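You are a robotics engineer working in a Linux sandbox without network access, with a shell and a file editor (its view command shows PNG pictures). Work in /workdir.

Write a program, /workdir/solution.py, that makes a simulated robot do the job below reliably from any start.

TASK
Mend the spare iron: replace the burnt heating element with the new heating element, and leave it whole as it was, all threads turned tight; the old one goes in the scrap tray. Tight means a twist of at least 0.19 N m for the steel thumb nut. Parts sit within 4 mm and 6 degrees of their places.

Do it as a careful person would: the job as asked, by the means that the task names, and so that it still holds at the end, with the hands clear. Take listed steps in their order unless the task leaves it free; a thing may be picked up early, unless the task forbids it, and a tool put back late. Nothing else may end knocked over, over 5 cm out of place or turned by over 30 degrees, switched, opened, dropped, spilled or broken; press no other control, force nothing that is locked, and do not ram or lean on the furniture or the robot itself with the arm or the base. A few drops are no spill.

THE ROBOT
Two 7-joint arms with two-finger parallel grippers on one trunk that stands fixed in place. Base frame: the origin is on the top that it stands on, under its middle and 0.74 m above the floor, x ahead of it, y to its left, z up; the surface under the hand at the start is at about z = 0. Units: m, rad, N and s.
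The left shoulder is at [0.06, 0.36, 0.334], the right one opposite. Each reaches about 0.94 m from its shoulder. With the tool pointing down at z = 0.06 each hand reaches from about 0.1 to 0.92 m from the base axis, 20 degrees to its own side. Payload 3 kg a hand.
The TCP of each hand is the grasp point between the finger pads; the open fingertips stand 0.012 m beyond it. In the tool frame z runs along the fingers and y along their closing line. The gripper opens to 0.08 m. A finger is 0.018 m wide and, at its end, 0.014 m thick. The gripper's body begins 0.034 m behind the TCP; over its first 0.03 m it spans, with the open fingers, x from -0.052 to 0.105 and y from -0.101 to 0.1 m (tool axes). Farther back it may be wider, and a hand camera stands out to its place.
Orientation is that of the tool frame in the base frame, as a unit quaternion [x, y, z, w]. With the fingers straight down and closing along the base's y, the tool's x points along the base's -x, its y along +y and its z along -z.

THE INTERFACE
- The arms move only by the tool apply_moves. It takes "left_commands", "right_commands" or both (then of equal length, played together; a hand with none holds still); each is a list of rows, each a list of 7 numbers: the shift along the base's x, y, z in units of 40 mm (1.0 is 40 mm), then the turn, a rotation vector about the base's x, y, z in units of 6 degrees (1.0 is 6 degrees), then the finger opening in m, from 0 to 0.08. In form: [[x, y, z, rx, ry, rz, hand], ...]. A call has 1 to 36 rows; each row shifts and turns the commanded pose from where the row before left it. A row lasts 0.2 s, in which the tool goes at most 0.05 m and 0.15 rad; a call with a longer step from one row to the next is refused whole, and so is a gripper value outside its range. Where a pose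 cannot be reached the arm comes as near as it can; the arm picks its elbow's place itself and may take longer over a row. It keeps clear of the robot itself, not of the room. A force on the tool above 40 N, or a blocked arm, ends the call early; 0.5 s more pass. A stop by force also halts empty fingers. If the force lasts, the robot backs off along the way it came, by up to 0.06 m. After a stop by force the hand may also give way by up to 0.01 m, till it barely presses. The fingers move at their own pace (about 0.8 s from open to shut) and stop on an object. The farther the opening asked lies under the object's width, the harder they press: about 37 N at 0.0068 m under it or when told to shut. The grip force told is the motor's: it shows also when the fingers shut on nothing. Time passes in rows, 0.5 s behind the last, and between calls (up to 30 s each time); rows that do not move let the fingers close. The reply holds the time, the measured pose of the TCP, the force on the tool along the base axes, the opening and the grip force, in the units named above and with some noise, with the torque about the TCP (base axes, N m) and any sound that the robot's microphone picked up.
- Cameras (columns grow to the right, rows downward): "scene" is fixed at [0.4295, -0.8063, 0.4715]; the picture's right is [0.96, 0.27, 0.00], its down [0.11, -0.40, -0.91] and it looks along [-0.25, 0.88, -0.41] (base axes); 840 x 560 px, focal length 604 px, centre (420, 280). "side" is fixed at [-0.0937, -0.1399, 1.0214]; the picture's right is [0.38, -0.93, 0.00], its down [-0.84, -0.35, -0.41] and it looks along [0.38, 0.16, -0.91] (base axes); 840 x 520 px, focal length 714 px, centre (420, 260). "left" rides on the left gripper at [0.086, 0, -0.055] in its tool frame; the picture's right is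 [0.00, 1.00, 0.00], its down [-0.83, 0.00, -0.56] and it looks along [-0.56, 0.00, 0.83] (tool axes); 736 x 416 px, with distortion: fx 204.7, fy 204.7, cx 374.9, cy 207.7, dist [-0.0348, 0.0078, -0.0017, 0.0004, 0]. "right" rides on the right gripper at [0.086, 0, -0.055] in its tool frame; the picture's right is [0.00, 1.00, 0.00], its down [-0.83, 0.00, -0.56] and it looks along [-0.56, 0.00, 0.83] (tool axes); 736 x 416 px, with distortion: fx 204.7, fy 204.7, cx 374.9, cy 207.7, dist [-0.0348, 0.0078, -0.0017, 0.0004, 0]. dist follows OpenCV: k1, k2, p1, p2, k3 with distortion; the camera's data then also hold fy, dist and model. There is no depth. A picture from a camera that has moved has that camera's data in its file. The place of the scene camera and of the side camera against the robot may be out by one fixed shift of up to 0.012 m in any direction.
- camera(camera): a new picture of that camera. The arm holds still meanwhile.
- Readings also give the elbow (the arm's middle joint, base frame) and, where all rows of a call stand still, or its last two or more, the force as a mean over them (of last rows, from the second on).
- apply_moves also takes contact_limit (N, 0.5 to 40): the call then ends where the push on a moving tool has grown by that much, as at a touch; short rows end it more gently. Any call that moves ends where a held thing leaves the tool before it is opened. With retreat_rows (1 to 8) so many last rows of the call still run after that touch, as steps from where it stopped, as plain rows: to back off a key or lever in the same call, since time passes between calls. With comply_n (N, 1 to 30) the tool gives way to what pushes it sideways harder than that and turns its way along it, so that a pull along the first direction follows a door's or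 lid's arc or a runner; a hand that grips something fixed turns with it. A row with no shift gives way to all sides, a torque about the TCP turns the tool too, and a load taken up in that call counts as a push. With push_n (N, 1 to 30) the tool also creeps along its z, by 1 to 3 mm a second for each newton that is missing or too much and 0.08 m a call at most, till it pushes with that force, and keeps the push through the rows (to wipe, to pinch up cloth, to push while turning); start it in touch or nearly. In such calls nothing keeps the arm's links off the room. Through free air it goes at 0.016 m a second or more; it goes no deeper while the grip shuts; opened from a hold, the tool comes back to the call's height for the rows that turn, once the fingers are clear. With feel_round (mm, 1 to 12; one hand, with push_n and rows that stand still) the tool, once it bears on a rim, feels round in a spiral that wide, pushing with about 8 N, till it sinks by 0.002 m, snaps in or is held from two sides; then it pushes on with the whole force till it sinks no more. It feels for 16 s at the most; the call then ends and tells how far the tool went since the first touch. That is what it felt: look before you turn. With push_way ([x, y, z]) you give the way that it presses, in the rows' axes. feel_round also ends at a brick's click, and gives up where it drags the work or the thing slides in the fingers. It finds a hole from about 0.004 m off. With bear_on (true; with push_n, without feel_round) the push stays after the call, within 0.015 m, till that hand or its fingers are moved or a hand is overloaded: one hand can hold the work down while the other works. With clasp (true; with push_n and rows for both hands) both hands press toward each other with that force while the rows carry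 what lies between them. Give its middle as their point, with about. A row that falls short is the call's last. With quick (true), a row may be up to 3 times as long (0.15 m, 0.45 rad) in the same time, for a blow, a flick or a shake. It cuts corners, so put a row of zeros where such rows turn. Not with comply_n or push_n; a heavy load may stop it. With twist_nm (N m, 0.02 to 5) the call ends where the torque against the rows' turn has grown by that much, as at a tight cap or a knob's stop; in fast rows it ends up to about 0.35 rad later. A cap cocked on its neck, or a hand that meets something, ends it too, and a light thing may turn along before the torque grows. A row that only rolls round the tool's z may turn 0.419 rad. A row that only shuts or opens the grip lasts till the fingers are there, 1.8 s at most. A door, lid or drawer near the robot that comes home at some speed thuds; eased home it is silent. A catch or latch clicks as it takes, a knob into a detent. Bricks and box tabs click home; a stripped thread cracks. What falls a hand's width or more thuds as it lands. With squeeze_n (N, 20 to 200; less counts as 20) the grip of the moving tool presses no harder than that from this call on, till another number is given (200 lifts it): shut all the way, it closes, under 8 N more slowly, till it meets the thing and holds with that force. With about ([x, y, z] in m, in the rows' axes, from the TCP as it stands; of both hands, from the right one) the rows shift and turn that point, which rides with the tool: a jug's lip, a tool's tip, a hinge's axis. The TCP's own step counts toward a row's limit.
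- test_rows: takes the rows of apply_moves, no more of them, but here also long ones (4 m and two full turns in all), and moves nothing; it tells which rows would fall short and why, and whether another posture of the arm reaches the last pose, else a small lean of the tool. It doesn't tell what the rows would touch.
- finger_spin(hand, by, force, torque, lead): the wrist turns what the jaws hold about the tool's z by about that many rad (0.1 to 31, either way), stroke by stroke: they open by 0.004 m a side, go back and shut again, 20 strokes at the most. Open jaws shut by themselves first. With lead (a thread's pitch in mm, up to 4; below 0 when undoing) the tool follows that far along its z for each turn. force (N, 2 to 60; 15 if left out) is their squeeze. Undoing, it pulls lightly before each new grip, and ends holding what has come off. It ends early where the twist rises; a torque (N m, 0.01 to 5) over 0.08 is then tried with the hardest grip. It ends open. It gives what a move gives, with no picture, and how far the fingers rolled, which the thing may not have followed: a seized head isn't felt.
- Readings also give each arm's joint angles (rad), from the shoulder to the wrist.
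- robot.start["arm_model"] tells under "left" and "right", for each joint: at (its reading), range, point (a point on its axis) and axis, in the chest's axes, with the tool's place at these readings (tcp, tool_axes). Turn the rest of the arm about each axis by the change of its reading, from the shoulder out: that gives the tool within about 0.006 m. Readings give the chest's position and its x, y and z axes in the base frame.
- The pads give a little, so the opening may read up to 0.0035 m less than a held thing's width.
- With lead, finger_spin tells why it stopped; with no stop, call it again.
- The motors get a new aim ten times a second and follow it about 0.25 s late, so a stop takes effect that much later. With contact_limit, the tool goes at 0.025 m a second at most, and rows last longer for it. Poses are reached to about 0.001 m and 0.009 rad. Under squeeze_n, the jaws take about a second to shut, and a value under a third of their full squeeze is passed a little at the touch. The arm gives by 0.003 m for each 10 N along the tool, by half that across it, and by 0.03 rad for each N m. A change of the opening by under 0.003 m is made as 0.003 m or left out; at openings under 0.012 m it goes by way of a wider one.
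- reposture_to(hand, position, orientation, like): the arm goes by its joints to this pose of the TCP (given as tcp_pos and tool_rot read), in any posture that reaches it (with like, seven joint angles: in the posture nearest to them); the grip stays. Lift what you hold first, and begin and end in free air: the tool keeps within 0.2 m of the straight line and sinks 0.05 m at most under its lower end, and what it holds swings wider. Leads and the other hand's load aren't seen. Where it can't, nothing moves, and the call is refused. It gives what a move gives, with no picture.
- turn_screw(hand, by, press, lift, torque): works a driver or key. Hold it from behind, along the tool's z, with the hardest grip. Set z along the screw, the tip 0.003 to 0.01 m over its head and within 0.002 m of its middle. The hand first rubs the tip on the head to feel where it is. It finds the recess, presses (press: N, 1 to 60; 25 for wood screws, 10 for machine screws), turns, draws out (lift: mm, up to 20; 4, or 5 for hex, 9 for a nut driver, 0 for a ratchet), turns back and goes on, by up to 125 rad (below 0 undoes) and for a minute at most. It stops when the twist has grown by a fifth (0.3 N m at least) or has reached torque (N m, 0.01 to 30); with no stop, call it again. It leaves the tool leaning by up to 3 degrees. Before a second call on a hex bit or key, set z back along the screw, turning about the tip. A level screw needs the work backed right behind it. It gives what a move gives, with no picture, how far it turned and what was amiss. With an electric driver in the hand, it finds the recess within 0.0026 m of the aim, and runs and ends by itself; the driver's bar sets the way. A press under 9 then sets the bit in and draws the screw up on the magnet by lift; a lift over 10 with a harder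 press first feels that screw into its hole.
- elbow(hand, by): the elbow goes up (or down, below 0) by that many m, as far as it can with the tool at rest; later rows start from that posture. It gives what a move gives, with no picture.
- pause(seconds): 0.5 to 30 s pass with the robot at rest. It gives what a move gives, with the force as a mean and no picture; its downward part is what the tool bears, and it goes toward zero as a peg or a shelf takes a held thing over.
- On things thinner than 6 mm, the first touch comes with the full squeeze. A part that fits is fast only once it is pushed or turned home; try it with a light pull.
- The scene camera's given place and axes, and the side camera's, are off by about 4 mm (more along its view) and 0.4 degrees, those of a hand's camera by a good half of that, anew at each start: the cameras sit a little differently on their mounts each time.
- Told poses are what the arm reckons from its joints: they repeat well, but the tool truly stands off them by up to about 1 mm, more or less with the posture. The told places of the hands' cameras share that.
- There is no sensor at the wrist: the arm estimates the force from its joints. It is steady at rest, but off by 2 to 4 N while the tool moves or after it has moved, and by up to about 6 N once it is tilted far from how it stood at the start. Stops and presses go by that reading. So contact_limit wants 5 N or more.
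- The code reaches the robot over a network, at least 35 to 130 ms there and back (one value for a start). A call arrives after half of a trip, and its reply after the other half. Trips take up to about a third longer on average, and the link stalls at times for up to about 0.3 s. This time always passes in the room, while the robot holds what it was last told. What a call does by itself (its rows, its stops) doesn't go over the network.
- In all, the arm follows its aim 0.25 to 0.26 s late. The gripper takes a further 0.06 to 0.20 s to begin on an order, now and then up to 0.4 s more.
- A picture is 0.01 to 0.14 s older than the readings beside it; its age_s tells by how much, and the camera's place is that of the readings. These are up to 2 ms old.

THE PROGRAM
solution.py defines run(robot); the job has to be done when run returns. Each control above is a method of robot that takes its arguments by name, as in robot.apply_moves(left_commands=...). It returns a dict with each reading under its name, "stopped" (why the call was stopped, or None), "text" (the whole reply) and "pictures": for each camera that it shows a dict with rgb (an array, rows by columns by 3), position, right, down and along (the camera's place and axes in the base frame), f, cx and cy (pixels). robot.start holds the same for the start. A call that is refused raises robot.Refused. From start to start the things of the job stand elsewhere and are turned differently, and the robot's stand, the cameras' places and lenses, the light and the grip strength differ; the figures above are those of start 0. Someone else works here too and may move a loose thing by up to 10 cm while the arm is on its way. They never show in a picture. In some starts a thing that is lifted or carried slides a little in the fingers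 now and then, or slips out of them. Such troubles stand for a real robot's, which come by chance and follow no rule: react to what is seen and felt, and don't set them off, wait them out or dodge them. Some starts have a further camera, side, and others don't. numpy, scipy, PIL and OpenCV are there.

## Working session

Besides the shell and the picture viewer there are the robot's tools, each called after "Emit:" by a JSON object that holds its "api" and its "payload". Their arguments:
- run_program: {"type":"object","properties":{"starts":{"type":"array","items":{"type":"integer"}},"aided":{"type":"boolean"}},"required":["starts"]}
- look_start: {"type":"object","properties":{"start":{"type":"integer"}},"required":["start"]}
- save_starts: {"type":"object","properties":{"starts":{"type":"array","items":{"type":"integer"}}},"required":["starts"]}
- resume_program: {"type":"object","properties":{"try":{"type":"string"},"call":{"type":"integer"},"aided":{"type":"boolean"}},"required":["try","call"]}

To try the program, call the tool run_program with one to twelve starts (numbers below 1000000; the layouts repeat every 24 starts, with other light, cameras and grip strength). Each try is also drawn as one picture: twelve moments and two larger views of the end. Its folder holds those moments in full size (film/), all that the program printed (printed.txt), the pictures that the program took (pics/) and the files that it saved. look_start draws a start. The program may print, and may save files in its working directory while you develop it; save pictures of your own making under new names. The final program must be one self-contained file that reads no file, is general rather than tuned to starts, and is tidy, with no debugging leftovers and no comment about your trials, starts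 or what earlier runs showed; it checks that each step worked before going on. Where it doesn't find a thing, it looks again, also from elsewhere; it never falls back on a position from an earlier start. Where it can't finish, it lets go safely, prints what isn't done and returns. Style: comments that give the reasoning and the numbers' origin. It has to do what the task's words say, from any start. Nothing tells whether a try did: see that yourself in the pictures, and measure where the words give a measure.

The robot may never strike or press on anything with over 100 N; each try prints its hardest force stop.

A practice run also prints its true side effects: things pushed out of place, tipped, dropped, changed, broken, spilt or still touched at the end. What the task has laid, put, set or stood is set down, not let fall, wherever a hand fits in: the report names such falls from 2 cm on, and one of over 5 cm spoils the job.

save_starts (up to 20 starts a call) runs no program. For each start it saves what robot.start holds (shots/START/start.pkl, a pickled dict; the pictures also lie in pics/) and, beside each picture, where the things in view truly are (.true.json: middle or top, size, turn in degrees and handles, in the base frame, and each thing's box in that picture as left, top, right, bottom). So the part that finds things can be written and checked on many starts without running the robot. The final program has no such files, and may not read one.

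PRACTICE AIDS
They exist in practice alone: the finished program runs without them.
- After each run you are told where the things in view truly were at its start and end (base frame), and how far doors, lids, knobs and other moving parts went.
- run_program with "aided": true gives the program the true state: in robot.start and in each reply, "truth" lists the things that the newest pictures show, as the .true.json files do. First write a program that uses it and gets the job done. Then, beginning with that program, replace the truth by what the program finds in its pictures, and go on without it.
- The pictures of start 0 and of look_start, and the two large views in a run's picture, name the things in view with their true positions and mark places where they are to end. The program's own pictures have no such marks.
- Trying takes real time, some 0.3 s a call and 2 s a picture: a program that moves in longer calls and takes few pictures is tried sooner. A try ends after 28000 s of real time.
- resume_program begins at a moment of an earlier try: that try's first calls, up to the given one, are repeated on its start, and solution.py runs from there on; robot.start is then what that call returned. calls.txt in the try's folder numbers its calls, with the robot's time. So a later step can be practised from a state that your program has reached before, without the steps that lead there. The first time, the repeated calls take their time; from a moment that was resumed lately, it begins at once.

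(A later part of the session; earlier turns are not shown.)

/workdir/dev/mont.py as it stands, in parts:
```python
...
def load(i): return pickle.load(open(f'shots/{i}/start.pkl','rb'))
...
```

View /workdir/dev/m_scene0.jpg

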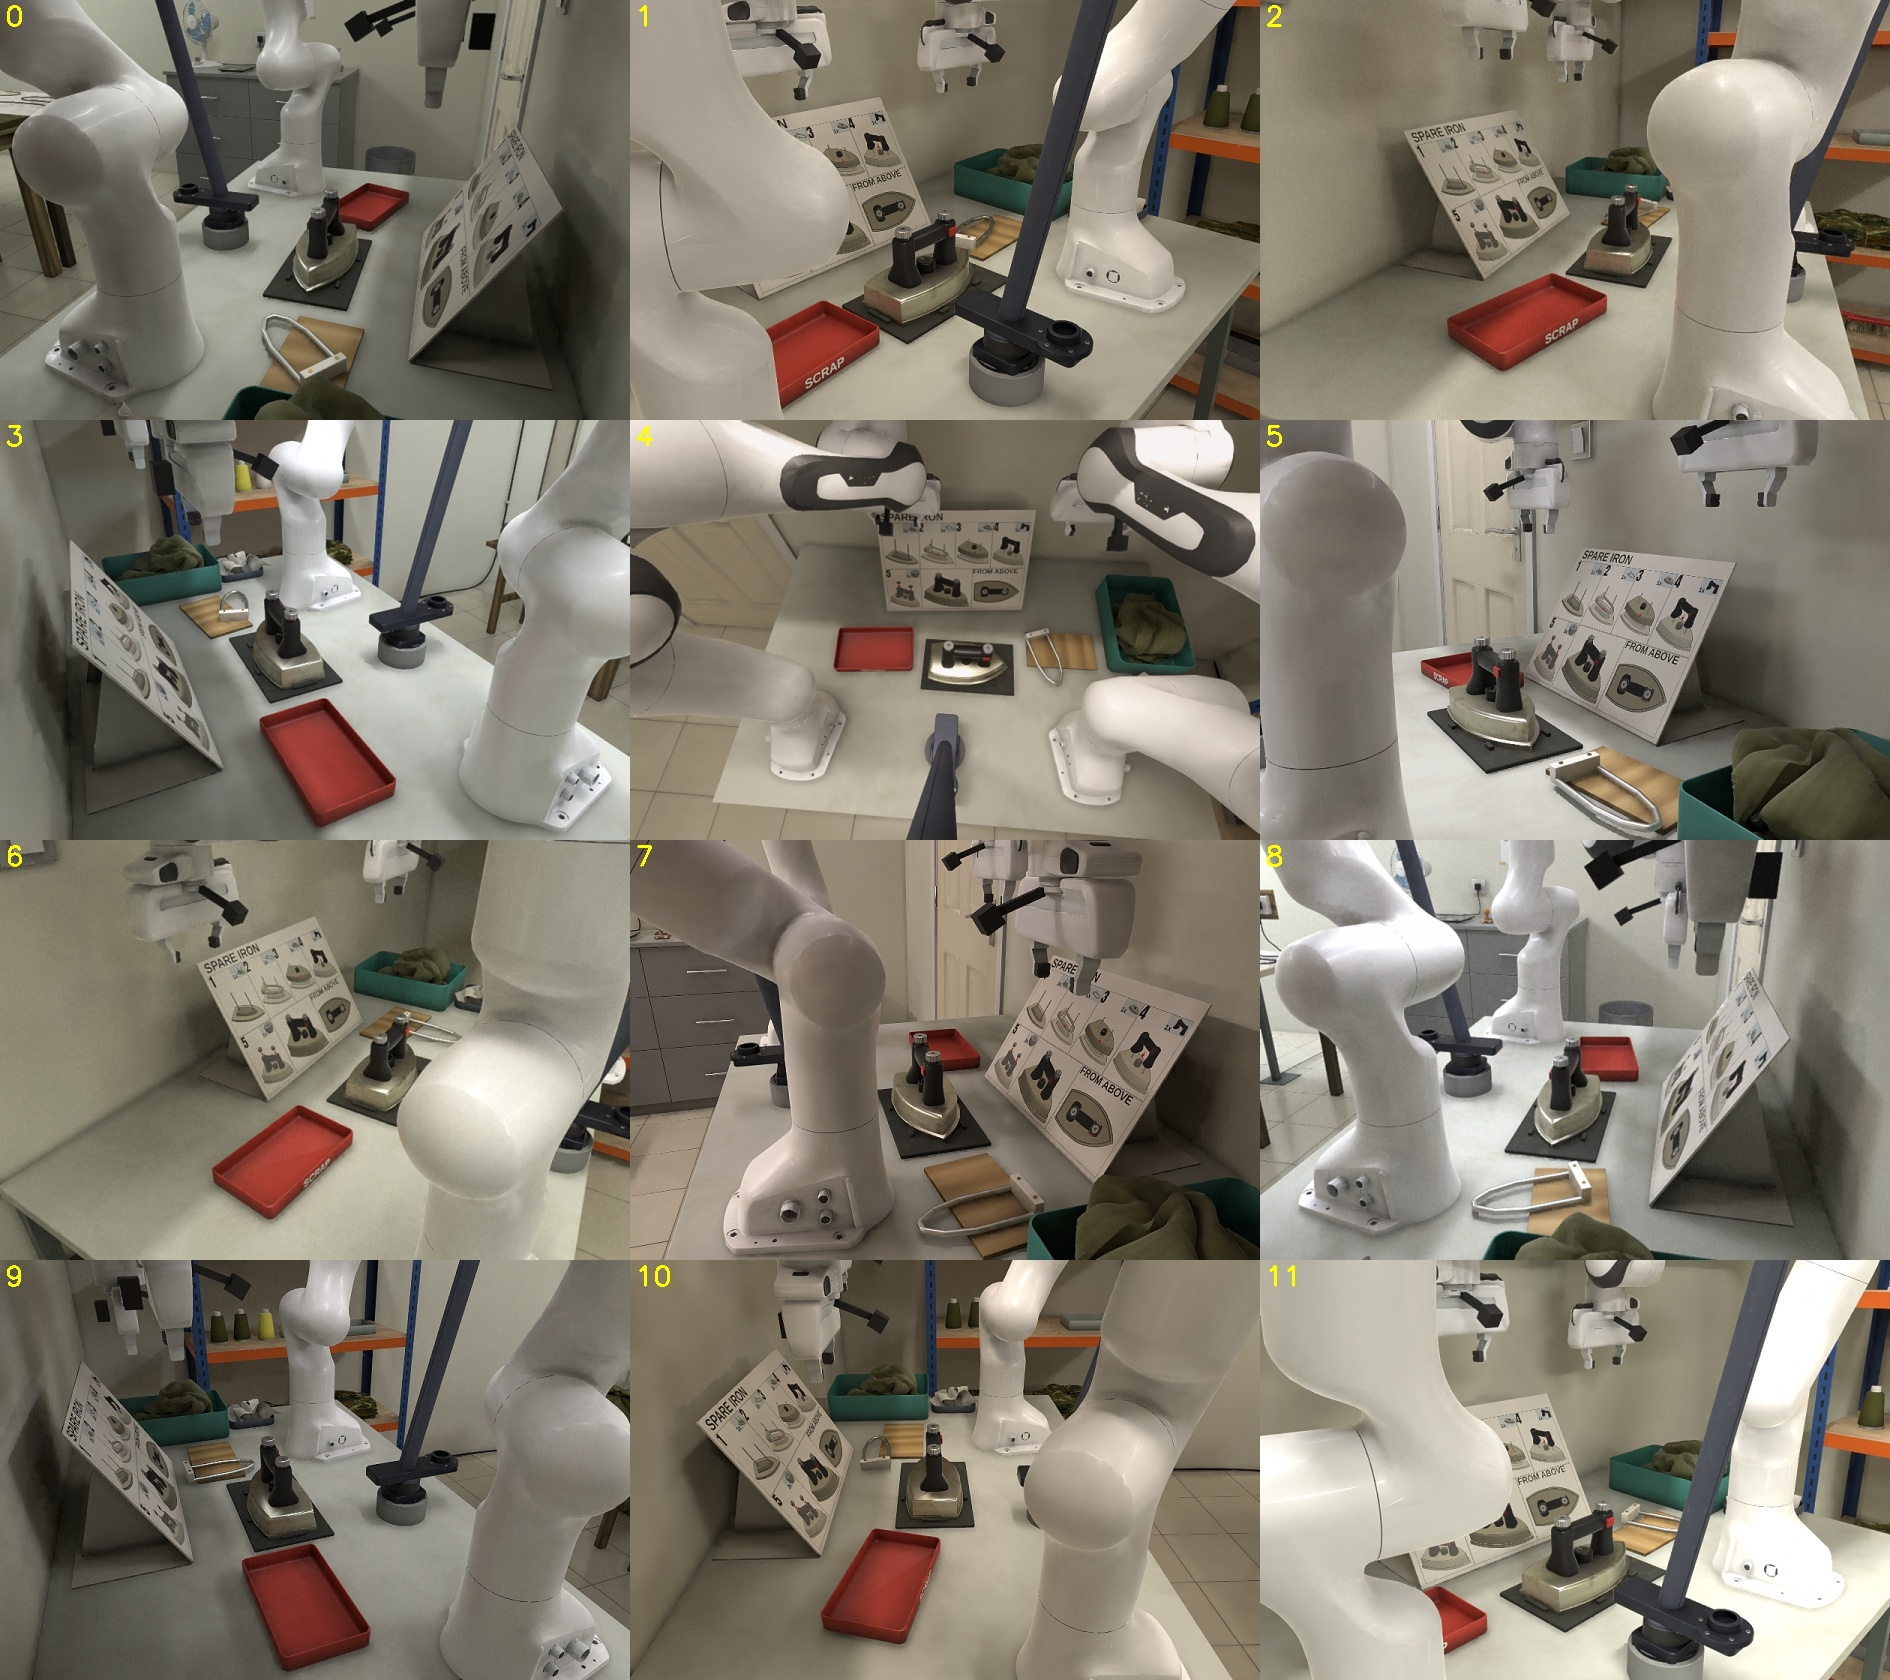

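View /workdir/dev/m_side0.jpg

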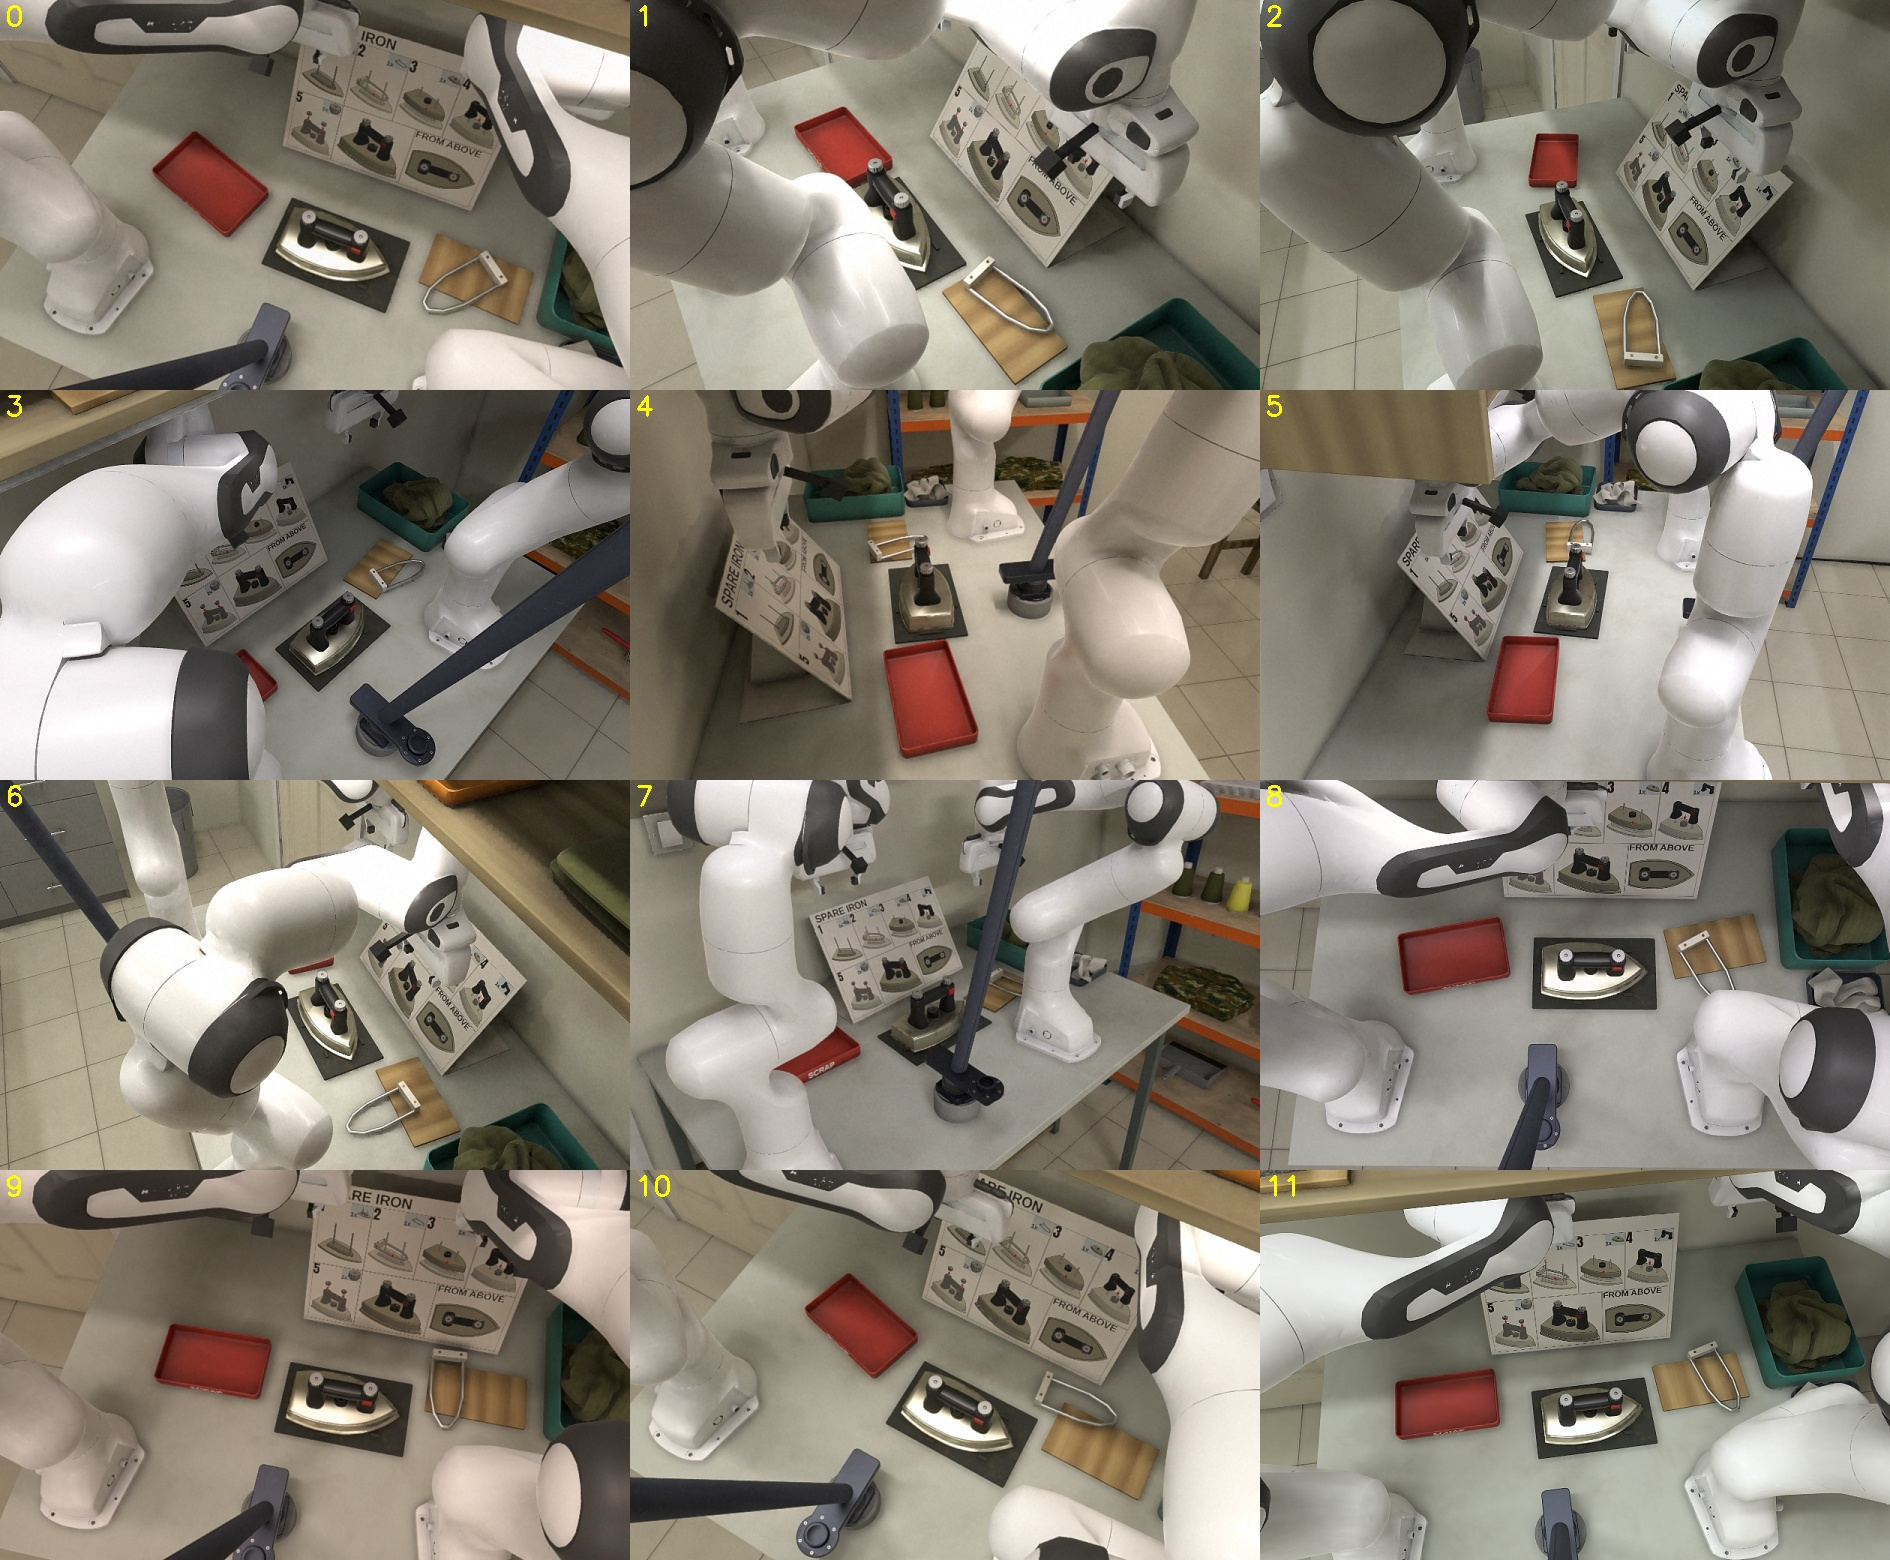

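```bash
cd /workdir; cat > dev/sum.py <<'E'
import json,glob,pickle,numpy as np
for i in range(28):
    th={}
    for f in sorted(glob.glob(f'shots/{i}/pics/*.true.json')):
        for t in json.load(open(f))['things']:
            th[t['name']]=t
    def g(n,z=False):
        t=th.get(n)
        if not t: return '-'
        c=t['centre']
        return f"{c[0]:.3f},{c[1]:.3f}"+(f",{c[2]:.3f}" if z else '')+f"@{t['yaw']:.0f}"+(f"t{t['tilt']}" if t['tilt'] else '')
    print(i,'cover',g('iron cover'),'| el',g('heating element',1),'| board',g('spare part board'),'| tray',g('scrap tray'),'| leaf',g('spare iron leaflet'))
E
python3 dev/sum.py
cat > solution.py <<'E'
import numpy as np, pickle
from scipy.spatial.transform import Rotation as Rot
DOWN=Rot.from_quat([0,1,0,0])
def run(robot):
    st=dict(robot.start)
    def go(h,p,R,w=0.08):
        p0=np.array(st[h+'_tcp_pos']);R0=Rot.from_quat(st[h+'_tool_rot'])
        d=np.array(p)-p0; rv=(R*R0.inv()).as_rotvec()
        n=int(max(np.linalg.norm(d)/0.035,np.linalg.norm(rv)/0.12))+1
        row=list(d/n/0.04)+list(np.degrees(rv)/n/6)+[w]
        r=robot.apply_moves(**{h+'_commands':[row]*n}); st.update(r)
        print(r['text']); print(list(r.keys()), list(r['pictures'].keys()))
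        return r
    def shot(h):
        r=robot.camera(camera=h); print(r['text'][:300], list(r['pictures'].keys()))
    Rz=lambda a:Rot.from_euler('z',a,degrees=True)
    Ry=lambda a:Rot.from_euler('y',a,degrees=True)
    go('left',[0.36,0.33,0.35],DOWN)
    go('right',[0.40,-0.06,0.25],DOWN); shot('right')
    go('right',[0.40,-0.15,0.20],DOWN); shot('right')
    go('right',[0.40,0.02,0.20],DOWN); shot('right')
    go('right',[0.235,-0.09,0.19],DOWN); shot('right')
    go('right',[0.235,-0.09,0.16],DOWN); shot('right')
    go('right',[0.235,-0.09,0.25],DOWN); shot('right')
    go('right',[0.27,-0.3,0.2],DOWN); shot('right')
    go('right',[0.29,-0.32,0.08],DOWN); shot('right')
E
```

```text
0 cover 0.235,-0.047@-90 | el 0.257,-0.294,0.019@140 | board 0.291,-0.321@-92 | tray 0.274,0.247@-108 | leaf 0.516,-0.062@-89
1 cover 0.235,-0.097@-90 | el 0.334,-0.340,0.019@-74 | board 0.302,-0.354@-87 | tray 0.246,0.166@-86 | leaf 0.527,-0.103@-90
2 cover 0.285,-0.047@-90 | el 0.346,-0.301,0.019@67 | board 0.322,-0.309@-98 | tray 0.343,0.261@-111 | leaf 0.585,-0.050@-90
3 cover 0.235,-0.097@-90 | el 0.251,-0.380,0.019@-107 | board 0.310,-0.357@-81 | tray 0.290,0.199@-89 | leaf 0.527,-0.061@-91
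4 cover 0.235,-0.047@-90 | el 0.272,-0.273,0.019@-160 | board 0.304,-0.317@-89 | tray 0.263,0.222@-85 | leaf 0.512,0.009@-85
5 cover 0.335,-0.097@-90 | el 0.352,-0.385,0.019@-88 | board 0.398,-0.357@-79 | tray 0.396,0.179@-84 | leaf 0.597,-0.071@-89
6 cover 0.335,-0.047@-90 | el 0.331,-0.306,0.016@-177t4 | board 0.425,-0.305@-94 | tray 0.381,0.261@-96 | leaf 0.605,-0.067@-90
7 cover 0.235,-0.147@-90 | el 0.226,-0.447,0.019@-175 | board 0.253,-0.412@-83 | tray 0.347,0.156@-91 | leaf 0.505,-0.214@-87
8 cover 0.235,-0.097@-90 | el 0.234,-0.344,0.019@-151 | board 0.297,-0.358@-79 | tray 0.268,0.196@-79 | leaf 0.500,-0.114@-90
9 cover 0.235,-0.097@-90 | el 0.309,-0.298,0.019@-176 | board 0.315,-0.360@-90 | tray 0.279,0.185@-89 | leaf 0.512,-0.187@-91
10 cover 0.235,-0.097@-90 | el 0.378,-0.287,0.016@-86t6 | board 0.315,-0.360@-90 | tray 0.316,0.186@-105 | leaf 0.535,-0.100@-90
11 cover 0.235,-0.097@-90 | el 0.281,-0.391,0.019@-164 | board 0.286,-0.354@-88 | tray 0.304,0.215@-89 | leaf 0.505,-0.101@-91
12 cover 0.235,-0.047@-90 | el 0.278,-0.325,0.019@-56 | board 0.303,-0.308@-97 | tray 0.325,0.269@-101 | leaf 0.502,-0.138@-87
13 cover 0.235,-0.047@-90 | el 0.246,-0.296,0.019@-99 | board 0.296,-0.311@-94 | tray 0.267,0.233@-105 | leaf 0.515,-0.050@-94
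14 cover 0.285,-0.097@-90 | el 0.348,-0.326,0.023@-26t7 | board 0.376,-0.365@-91 | tray 0.332,0.210@-80 | leaf 0.562,-0.114@-89
15 cover 0.285,-0.047@-90 | el 0.270,-0.302,0.019@165 | board 0.302,-0.312@-108 | tray 0.327,0.270@-92 | leaf 0.563,-0.096@-91
16 cover 0.335,-0.047@-90 | el 0.320,-0.266,0.019@-163 | board 0.411,-0.305@-84 | tray 0.401,0.241@-77 | leaf 0.616,-0.045@-94
17 cover 0.285,-0.047@-90 | el 0.337,-0.260,0.019@-164 | board 0.362,-0.309@-86 | tray 0.355,0.269@-88 | leaf 0.562,-0.026@-92
18 cover 0.335,0.003@-90 | el 0.382,-0.284,0.017@-180t4 | board 0.476,-0.260@-94 | tray 0.387,0.322@-95 | leaf 0.594,0.073@-90
19 cover 0.235,-0.047@-90 | el 0.335,-0.264,0.019@172 | board 0.317,-0.311@-87 | tray 0.274,0.255@-88 | leaf 0.535,-0.050@-90
20 cover 0.285,-0.097@-90 | el 0.274,-0.383,0.017@155t4 | board 0.365,-0.360@-90 | tray 0.368,0.173@-94 | leaf 0.573,-0.125@-87
21 cover 0.235,-0.047@-90 | el 0.238,-0.253,0.019@-178 | board 0.320,-0.300@-86 | tray 0.273,0.218@-82 | leaf 0.510,-0.067@-86
22 cover 0.285,-0.097@-90 | el 0.357,-0.408,0.019@156 | board 0.360,-0.365@-82 | tray 0.347,0.203@-84 | leaf 0.573,-0.166@-87
23 cover 0.285,-0.097@-90 | el 0.273,-0.323,0.019@-165 | board 0.327,-0.367@-97 | tray 0.342,0.197@-101 | leaf 0.558,-0.096@-93
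24 cover 0.235,-0.047@-90 | el 0.257,-0.294,0.019@140 | board 0.291,-0.321@-92 | tray 0.274,0.247@-108 | leaf 0.516,-0.062@-89
25 cover 0.235,-0.097@-90 | el 0.334,-0.340,0.019@-74 | board 0.302,-0.354@-87 | tray 0.246,0.166@-86 | leaf 0.527,-0.103@-90
26 cover 0.285,-0.047@-90 | el 0.346,-0.301,0.019@67 | board 0.322,-0.309@-98 | tray 0.343,0.261@-111 | leaf 0.585,-0.050@-90
27 cover 0.235,-0.097@-90 | el 0.251,-0.380,0.019@-107 | board 0.310,-0.357@-81 | tray 0.290,0.199@-89 | leaf 0.527,-0.061@-91
```

Emit:
{"api": "run_program", "payload": {"starts": [0], "aided": true}}

```text
start 0: the program ran to its end; ended at 15 s after 17 calls; force stops 0; side effects: none; picture: runs/003_start0/film.png
truly, at the start (base frame, m): heating element middle [0.257, -0.294, 0.019], turned 140.0 degrees; iron cover middle [0.235, -0.047, 0.044], turned -90.0 degrees; iron handle middle [0.235, -0.041, 0.089], turned -90.0 degrees; steel thumb nut middle [0.235, 0.008, 0.134], turned -90.0 degrees; steel thumb nut middle [0.235, -0.09, 0.134], turned -90.0 degrees; scrap top [0.274, 0.247, 0.004], turned -108.0 degrees; spare iron leaflet middle [0.516, -0.062, 0.133], turned -89.0 degrees; spare part board middle [0.291, -0.321, 0.004], turned -92.0 degrees; scrap tray middle [0.274, 0.247, 0.015], turned -108.0 degrees; spare iron sole middle [0.235, -0.05, 0.074], turned -90.0 degrees; repair mat middle [0.235, -0.05, 0.008], turned -90.0 degrees
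truly, at the end (base frame, m): heating element middle [0.257, -0.294, 0.019], turned 140.0 degrees; iron cover middle [0.235, -0.047, 0.044], turned -90.0 degrees; iron handle middle [0.235, -0.041, 0.089], turned -90.0 degrees; steel thumb nut middle [0.235, 0.008, 0.134], turned -90.0 degrees; steel thumb nut middle [0.235, -0.09, 0.134], turned -90.0 degrees; scrap top [0.274, 0.247, 0.004], turned -108.0 degrees; spare part board middle [0.291, -0.321, 0.004], turned -92.0 degrees; spare iron sole middle [0.235, -0.05, 0.074], turned -90.0 degrees; repair mat middle [0.235, -0.05, 0.008], turned -90.0 degrees; spare iron leaflet middle [0.516, -0.062, 0.133], turned -89.0 degrees; scrap tray middle [0.274, 0.247, 0.015], turned -108.0 degrees; olive t-shirt middle [0.373, -0.546, 0.049], its own corners (two of the hem, then the upper outer ends) [[0.39, -0.625, 0.006], [0.361, -0.53, 0.005], [0.481, -0.617, 0.017], [0.317, -0.61, 0.005]], the middle of its top edge [0.41, -0.463, 0.011], 11% lying open; tee tub middle [0.39, -0.545, 0.04], turned -90.0 degrees; pressing cloth middle [0.168, -0.563, 0.023], its own corners [[0.121, -0.641, 0.026], [0.22, -0.636, 0.01], [0.213, -0.489, 0.03], [0.079, -0.504, 0.029]], 31% lying open; cloth dish middle [0.17, -0.57, 0.013], turned -90.0 degrees
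, 0.9, -1.1]
right_moment: [-0.15, 0.13, -0.09]
right_gripper_width: 0.08
right_finger_force: 0.0
right_joint angles: [-0.419, -1.721, 1.162, 3.035, 1.178, 1.765, -0.316]
right_elbow: [-0.199, -0.1612, 0.3189]
right hand out of reach, approached as far as the arm can: row 5 (row 5: joint 2, 4 at its end (1 is at the shoulder); short by 0.007 m and 0.0 rad)
right joints allow a turn about the tool's z of: [2.269, -3.316]
chest position: [0.0, 0.0002, 0.334]
chest axes: [[1.0, 0.0, 0.0], [0.0, 1.0, 0.0], [0.0, 0.0, 1.0]]
['stopped', 'text', 't', 'left_tcp_pos', 'left_tool_rot', 'left_contact_force', 'left_moment', 'left_gripper_width', 'left_finger_force', 'left_joint angles', 'left_elbow', 'right_tcp_pos', 'right_tool_rot', 'right_contact_force', 'right_moment', 'right_gripper_width', 'right_finger_force', 'right_joint angles', 'right_elbow', 'right hand out of reach, approached as far as the arm can', "right joints allow a turn about the tool's z of", 'chest position', 'chest axes', 'truth', 'pictures'] []
taken ['right']
t: 14.5
left_tcp_pos: [0.3598, 0.3297, 0.3501]
left_tool_rot: [0.0, 1.0, 0.0, 0.0]
left_contact_force: [0.3, -0.8, 0.2]
left_moment: [-0.11, -0.06, -0.15]
left_gripper_width: 0.08
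left_finger_force: 0.0
left_joint angles: [0.267, -0.833, -0.145, 2.738, -0.115, 1.234, 0.208]
left_elbow: [-0.1089, 0.4192, 0.6073]
right_tcp_pos: [0.2617, -0.2344, 0.2135]
right_tool_rot: [0.002, 1.0, 0.0, -0.003]
right_contact_force: [-1.9, 0.8, 0.2]
right_moment: [-0.15, -0.05, 0.02]
right_gripper_width: 0.08
right_finger_force: 0.0
right_joint angles: [-0.429, -1.724, 1.176, 3.033, 1.192, 1.77, -0.326]
right_elbow: [-0.197, -0.1591, 0.3169]
right hand out of reach, approached as far as the arm can: row 1 (row 1: joint 2, 4 at its end (1 is at the shoulder); short by 0.029 m and 0.0 rad)
right joints allow a turn about the tool's z of: [2.269, -3.316]
chest position: [-0.0001, 0.0001, 0.334]
chest axes: [[1.0, 0.0, 0.0], [0.0, 1.0, 0.0], [0.0, 0.0, 1.0]]
['stopped', 'text', 't', 'left_tcp_pos', 'left_tool_rot', 'left_contact_force', 'left_moment', 'left_gripper_width', 'left_finger_force', 'left_joint angles', 'left_elbow', 'right_tcp_pos', 'right_tool_rot', 'right_contact_force', 'right_moment', 'right_gripper_width', 'right_finger_force', 'right_joint angles', 'right_elbow', 'right hand out of reach, approached as far as the arm can', "right joints allow a turn about the tool's z of", 'chest position', 'chest axes', 'truth', 'pictures'] []
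taken ['right']
```

```bash
cd /workdir; ls runs/003_start0 runs/003_start0/pics; cat runs/003_start0/calls.txt | cut -c1-200; grep -E "^(t:|right_tcp_pos|right_joint|right hand|right joints|right_contact)" runs/003_start0/printed.txt | uniq | cut -c1-200 | head -70
```

```text
runs/003_start0:
calls.txt
film
film.png
pics
printed.txt
solution.py

runs/003_start0/pics:
000_left.json
000_left.png
000_right.json
000_right.png
000_scene.json
000_scene.png
000_side.json
000_side.png
003_right.json
003_right.png
006_right.json
006_right.png
008_right.json
008_right.png
010_right.json
010_right.png
012_right.json
012_right.png
015_right.json
015_right.png
017_right.json
017_right.png
019_right.json
019_right.png
1 2.0 s apply_moves
2 4.2 s apply_moves
3 4.3 s camera
4 5.5 s apply_moves
5 5.6 s camera
6 7.2 s apply_moves
7 7.3 s camera
8 9.2 s apply_moves
9 9.3 s camera
10 10.2 s apply_moves
11 10.2 s camera
12 11.6 s apply_moves
13 11.7 s camera
14 13.6 s apply_moves
15 13.7 s camera
16 14.5 s apply_moves
17 14.6 s camera
t: 2.0
right_tcp_pos: [0.4184, -0.2459, 0.3867]
right_contact_force: [-0.2, 1.6, -0.4]
right_joint angles: [0.152, -0.576, 0.133, 2.482, 0.077, 1.232, 0.237]
t: 4.2
right_tcp_pos: [0.3992, -0.0592, 0.25]
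right_contact_force: [-2.4, -0.8, 0.1]
right_joint angles: [0.265, -0.187, 0.459, 2.489, 0.112, 0.824, 0.641]
right joints allow a turn about the tool's z of: [2.094, -4.363]
t: 5.5
right_tcp_pos: [0.4007, -0.1509, 0.1997]
right_contact_force: [-2.2, 1.1, 0.2]
right_joint angles: [0.215, -0.232, 0.353, 2.702, 0.134, 0.661, 0.45]
right joints allow a turn about the tool's z of: [2.269, -4.189]
t: 7.2
right_tcp_pos: [0.3997, 0.0206, 0.2007]
right_contact_force: [-1.3, -0.4, -1.3]
right_joint angles: [0.316, 0.093, 0.527, 2.34, -0.073, 0.724, 0.894]
right joints allow a turn about the tool's z of: [1.222, -4.538]
t: 9.2
right_tcp_pos: [0.2356, -0.0901, 0.1897]
right_contact_force: [0.3, 0.0, 0.9]
right_joint angles: [0.555, -0.497, 0.529, 2.934, 0.393, 0.682, 0.719]
right joints allow a turn about the tool's z of: [1.745, -5.411]
t: 10.2
right_tcp_pos: [0.2345, -0.09, 0.1603]
right_contact_force: [0.0, -1.3, -2.1]
right_joint angles: [0.538, -0.387, 0.564, 2.951, 0.393, 0.557, 0.728]
right joints allow a turn about the tool's z of: [1.745, -5.411]
t: 11.6
right_tcp_pos: [0.2359, -0.0904, 0.2496]
right_contact_force: [-2.0, 0.5, -0.2]
right_joint angles: [0.562, -0.668, 0.469, 2.866, 0.36, 0.922, 0.717]
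right joints allow a turn about the tool's z of: [1.92, -5.411]
t: 13.6
right_tcp_pos: [0.2603, -0.2334, 0.2161]
right_contact_force: [-0.7, 0.9, -1.1]
right_joint angles: [-0.419, -1.721, 1.162, 3.035, 1.178, 1.765, -0.316]
right hand out of reach, approached as far as the arm can: row 5 (row 5: joint 2, 4 at its end (1 is at the shoulder); short by 0.007 m and 0.0 rad)
right joints allow a turn about the tool's z of: [2.269, -3.316]
t: 14.5
right_tcp_pos: [0.2617, -0.2344, 0.2135]
right_contact_force: [-1.9, 0.8, 0.2]
right_joint angles: [-0.429, -1.724, 1.176, 3.033, 1.192, 1.77, -0.326]
right hand out of reach, approached as far as the arm can: row 1 (row 1: joint 2, 4 at its end (1 is at the shoulder); short by 0.029 m and 0.0 rad)
right joints allow a turn about the tool's z of: [2.269, -3.316]
```

```bash
cd /workdir; python3 -c "
import cv2,numpy as np
L=lambda n:cv2.imread(f'runs/003_start0/pics/{n}_right.png')
a=cv2.resize(cv2.rotate(L('008'),cv2.ROTATE_180)[100:416,150:736],None,fx=2.6,fy=2.6,interpolation=cv2.INTER_CUBIC)
cv2.imwrite('dev/a.png',cv2.resize(cv2.rotate(L('006'),cv2.ROTATE_180),None,fx=2.2,fy=2.2,interpolation=cv2.INTER_CUBIC))
cv2.imwrite('dev/b.jpg',np.vstack([np.hstack([L('010'),L('012')]),np.hstack([L('015'),L('017')])]))
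"
```

```text
(no output)
```

View /workdir/dev/a.png

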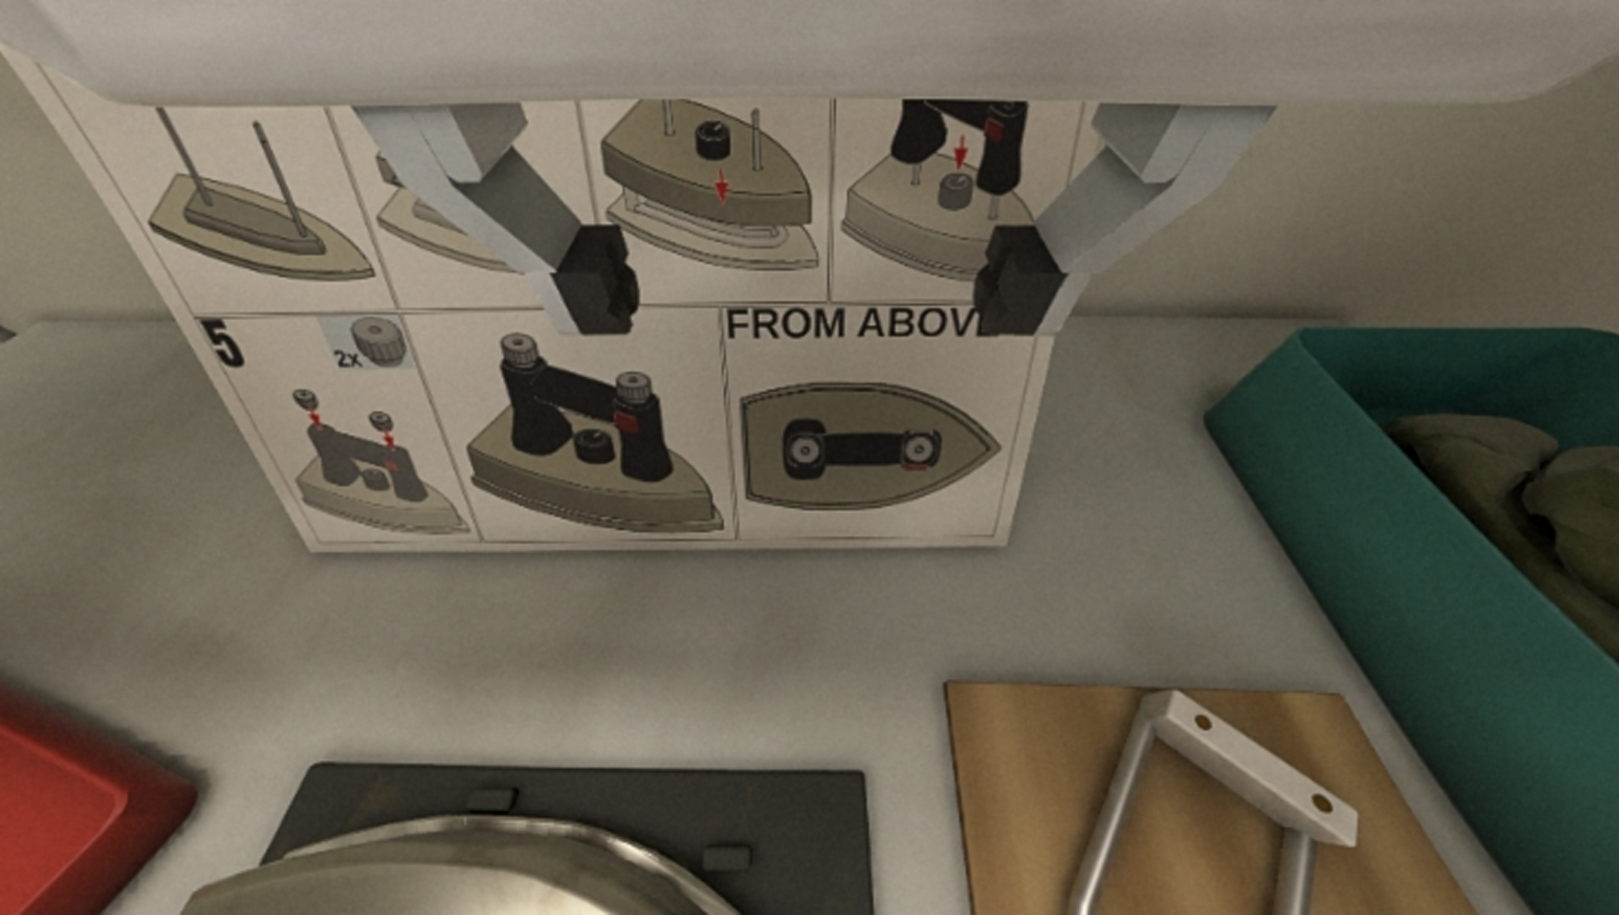

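View /workdir/dev/b.jpg

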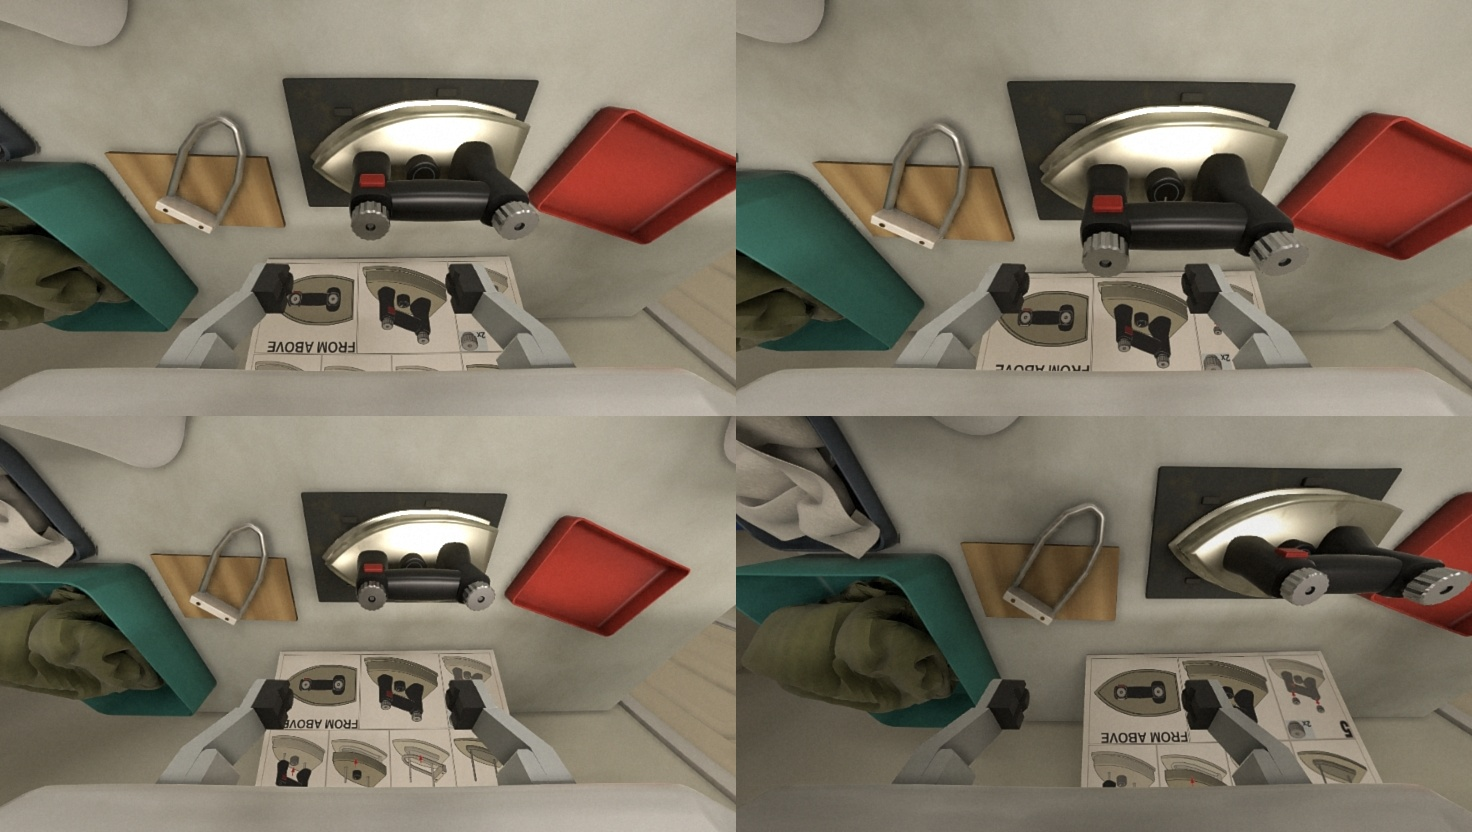

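```bash
cd /workdir
cat > dev/ortho.py <<'E'
import pickle,cv2,numpy as np,json,glob
def proj(c,P):
    d=P-c['position'];z=d@c['along'];x=d@c['right']/z;y=d@c['down']/z
    if 'dist' in c:
        k1,k2,p1,p2,k3=c['dist'];r2=x*x+y*y;f=1+k1*r2+k2*r2**2+k3*r2**3
        x,y=x*f+2*p1*x*y+p2*(r2+2*x*x),y*f+p1*(r2+2*y*y)+2*p2*x*y
    u=c['cx']+c['f']*x;v=c['cy']+c.get('fy',c['f'])*y
    u[z<0]=-9
    return u,v
ims=[]
for i,cam in [(4,'scene'),(0,'side'),(9,'side'),(10,'scene')]:
    s=pickle.load(open(f'shots/{i}/start.pkl','rb'));c=s['pictures'][cam]
    th={t['name']:t for f in glob.glob(f'shots/{i}/pics/*.true.json') for t in json.load(open(f))['things']}
    o=np.array(th['repair mat']['centre'])
    xs=np.arange(0.55,-0.4,-0.002);ys=np.arange(0.8,-0.8,-0.002)
    X,Y=np.meshgrid(xs,ys,indexing='ij');P=np.stack([X+o[0],Y+o[1],0*X],-1)
    u,v=proj(c,P);im=cv2.remap(c['rgb'][:,:,::-1].copy(),u.astype('f4'),v.astype('f4'),cv2.INTER_LINEAR)
    for x in np.arange(-0.3,0.51,0.1):
        r=int((0.55-x)/0.002);cv2.line(im,(0,r),(800,r),(0,255,255),1) if abs(x)<1e-6 else [cv2.circle(im,(k,r),1,(0,255,255),-1) for k in range(0,800,50)];cv2.putText(im,f'{x:.1f}',(0,r),0,0.4,(0,255,255))
    for y in np.arange(-0.7,0.71,0.1): cv2.putText(im,f'{y:.1f}',(int((0.8-y)/0.002)-10,470),0,0.4,(0,255,255))
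    ims.append(im)
cv2.imwrite('dev/a.jpg',np.vstack([np.hstack(ims[:2]),np.hstack(ims[2:])]))
# leaflet
s=pickle.load(open('shots/9/start.pkl','rb'));im=s['pictures']['side']['rgb'][:,:,::-1]
cv2.imwrite('dev/b.jpg',cv2.resize(im[20:140,400:700],None,fx=5,fy=5,interpolation=cv2.INTER_CUBIC))
E
python3 dev/ortho.py
```

```text
(no output)
```

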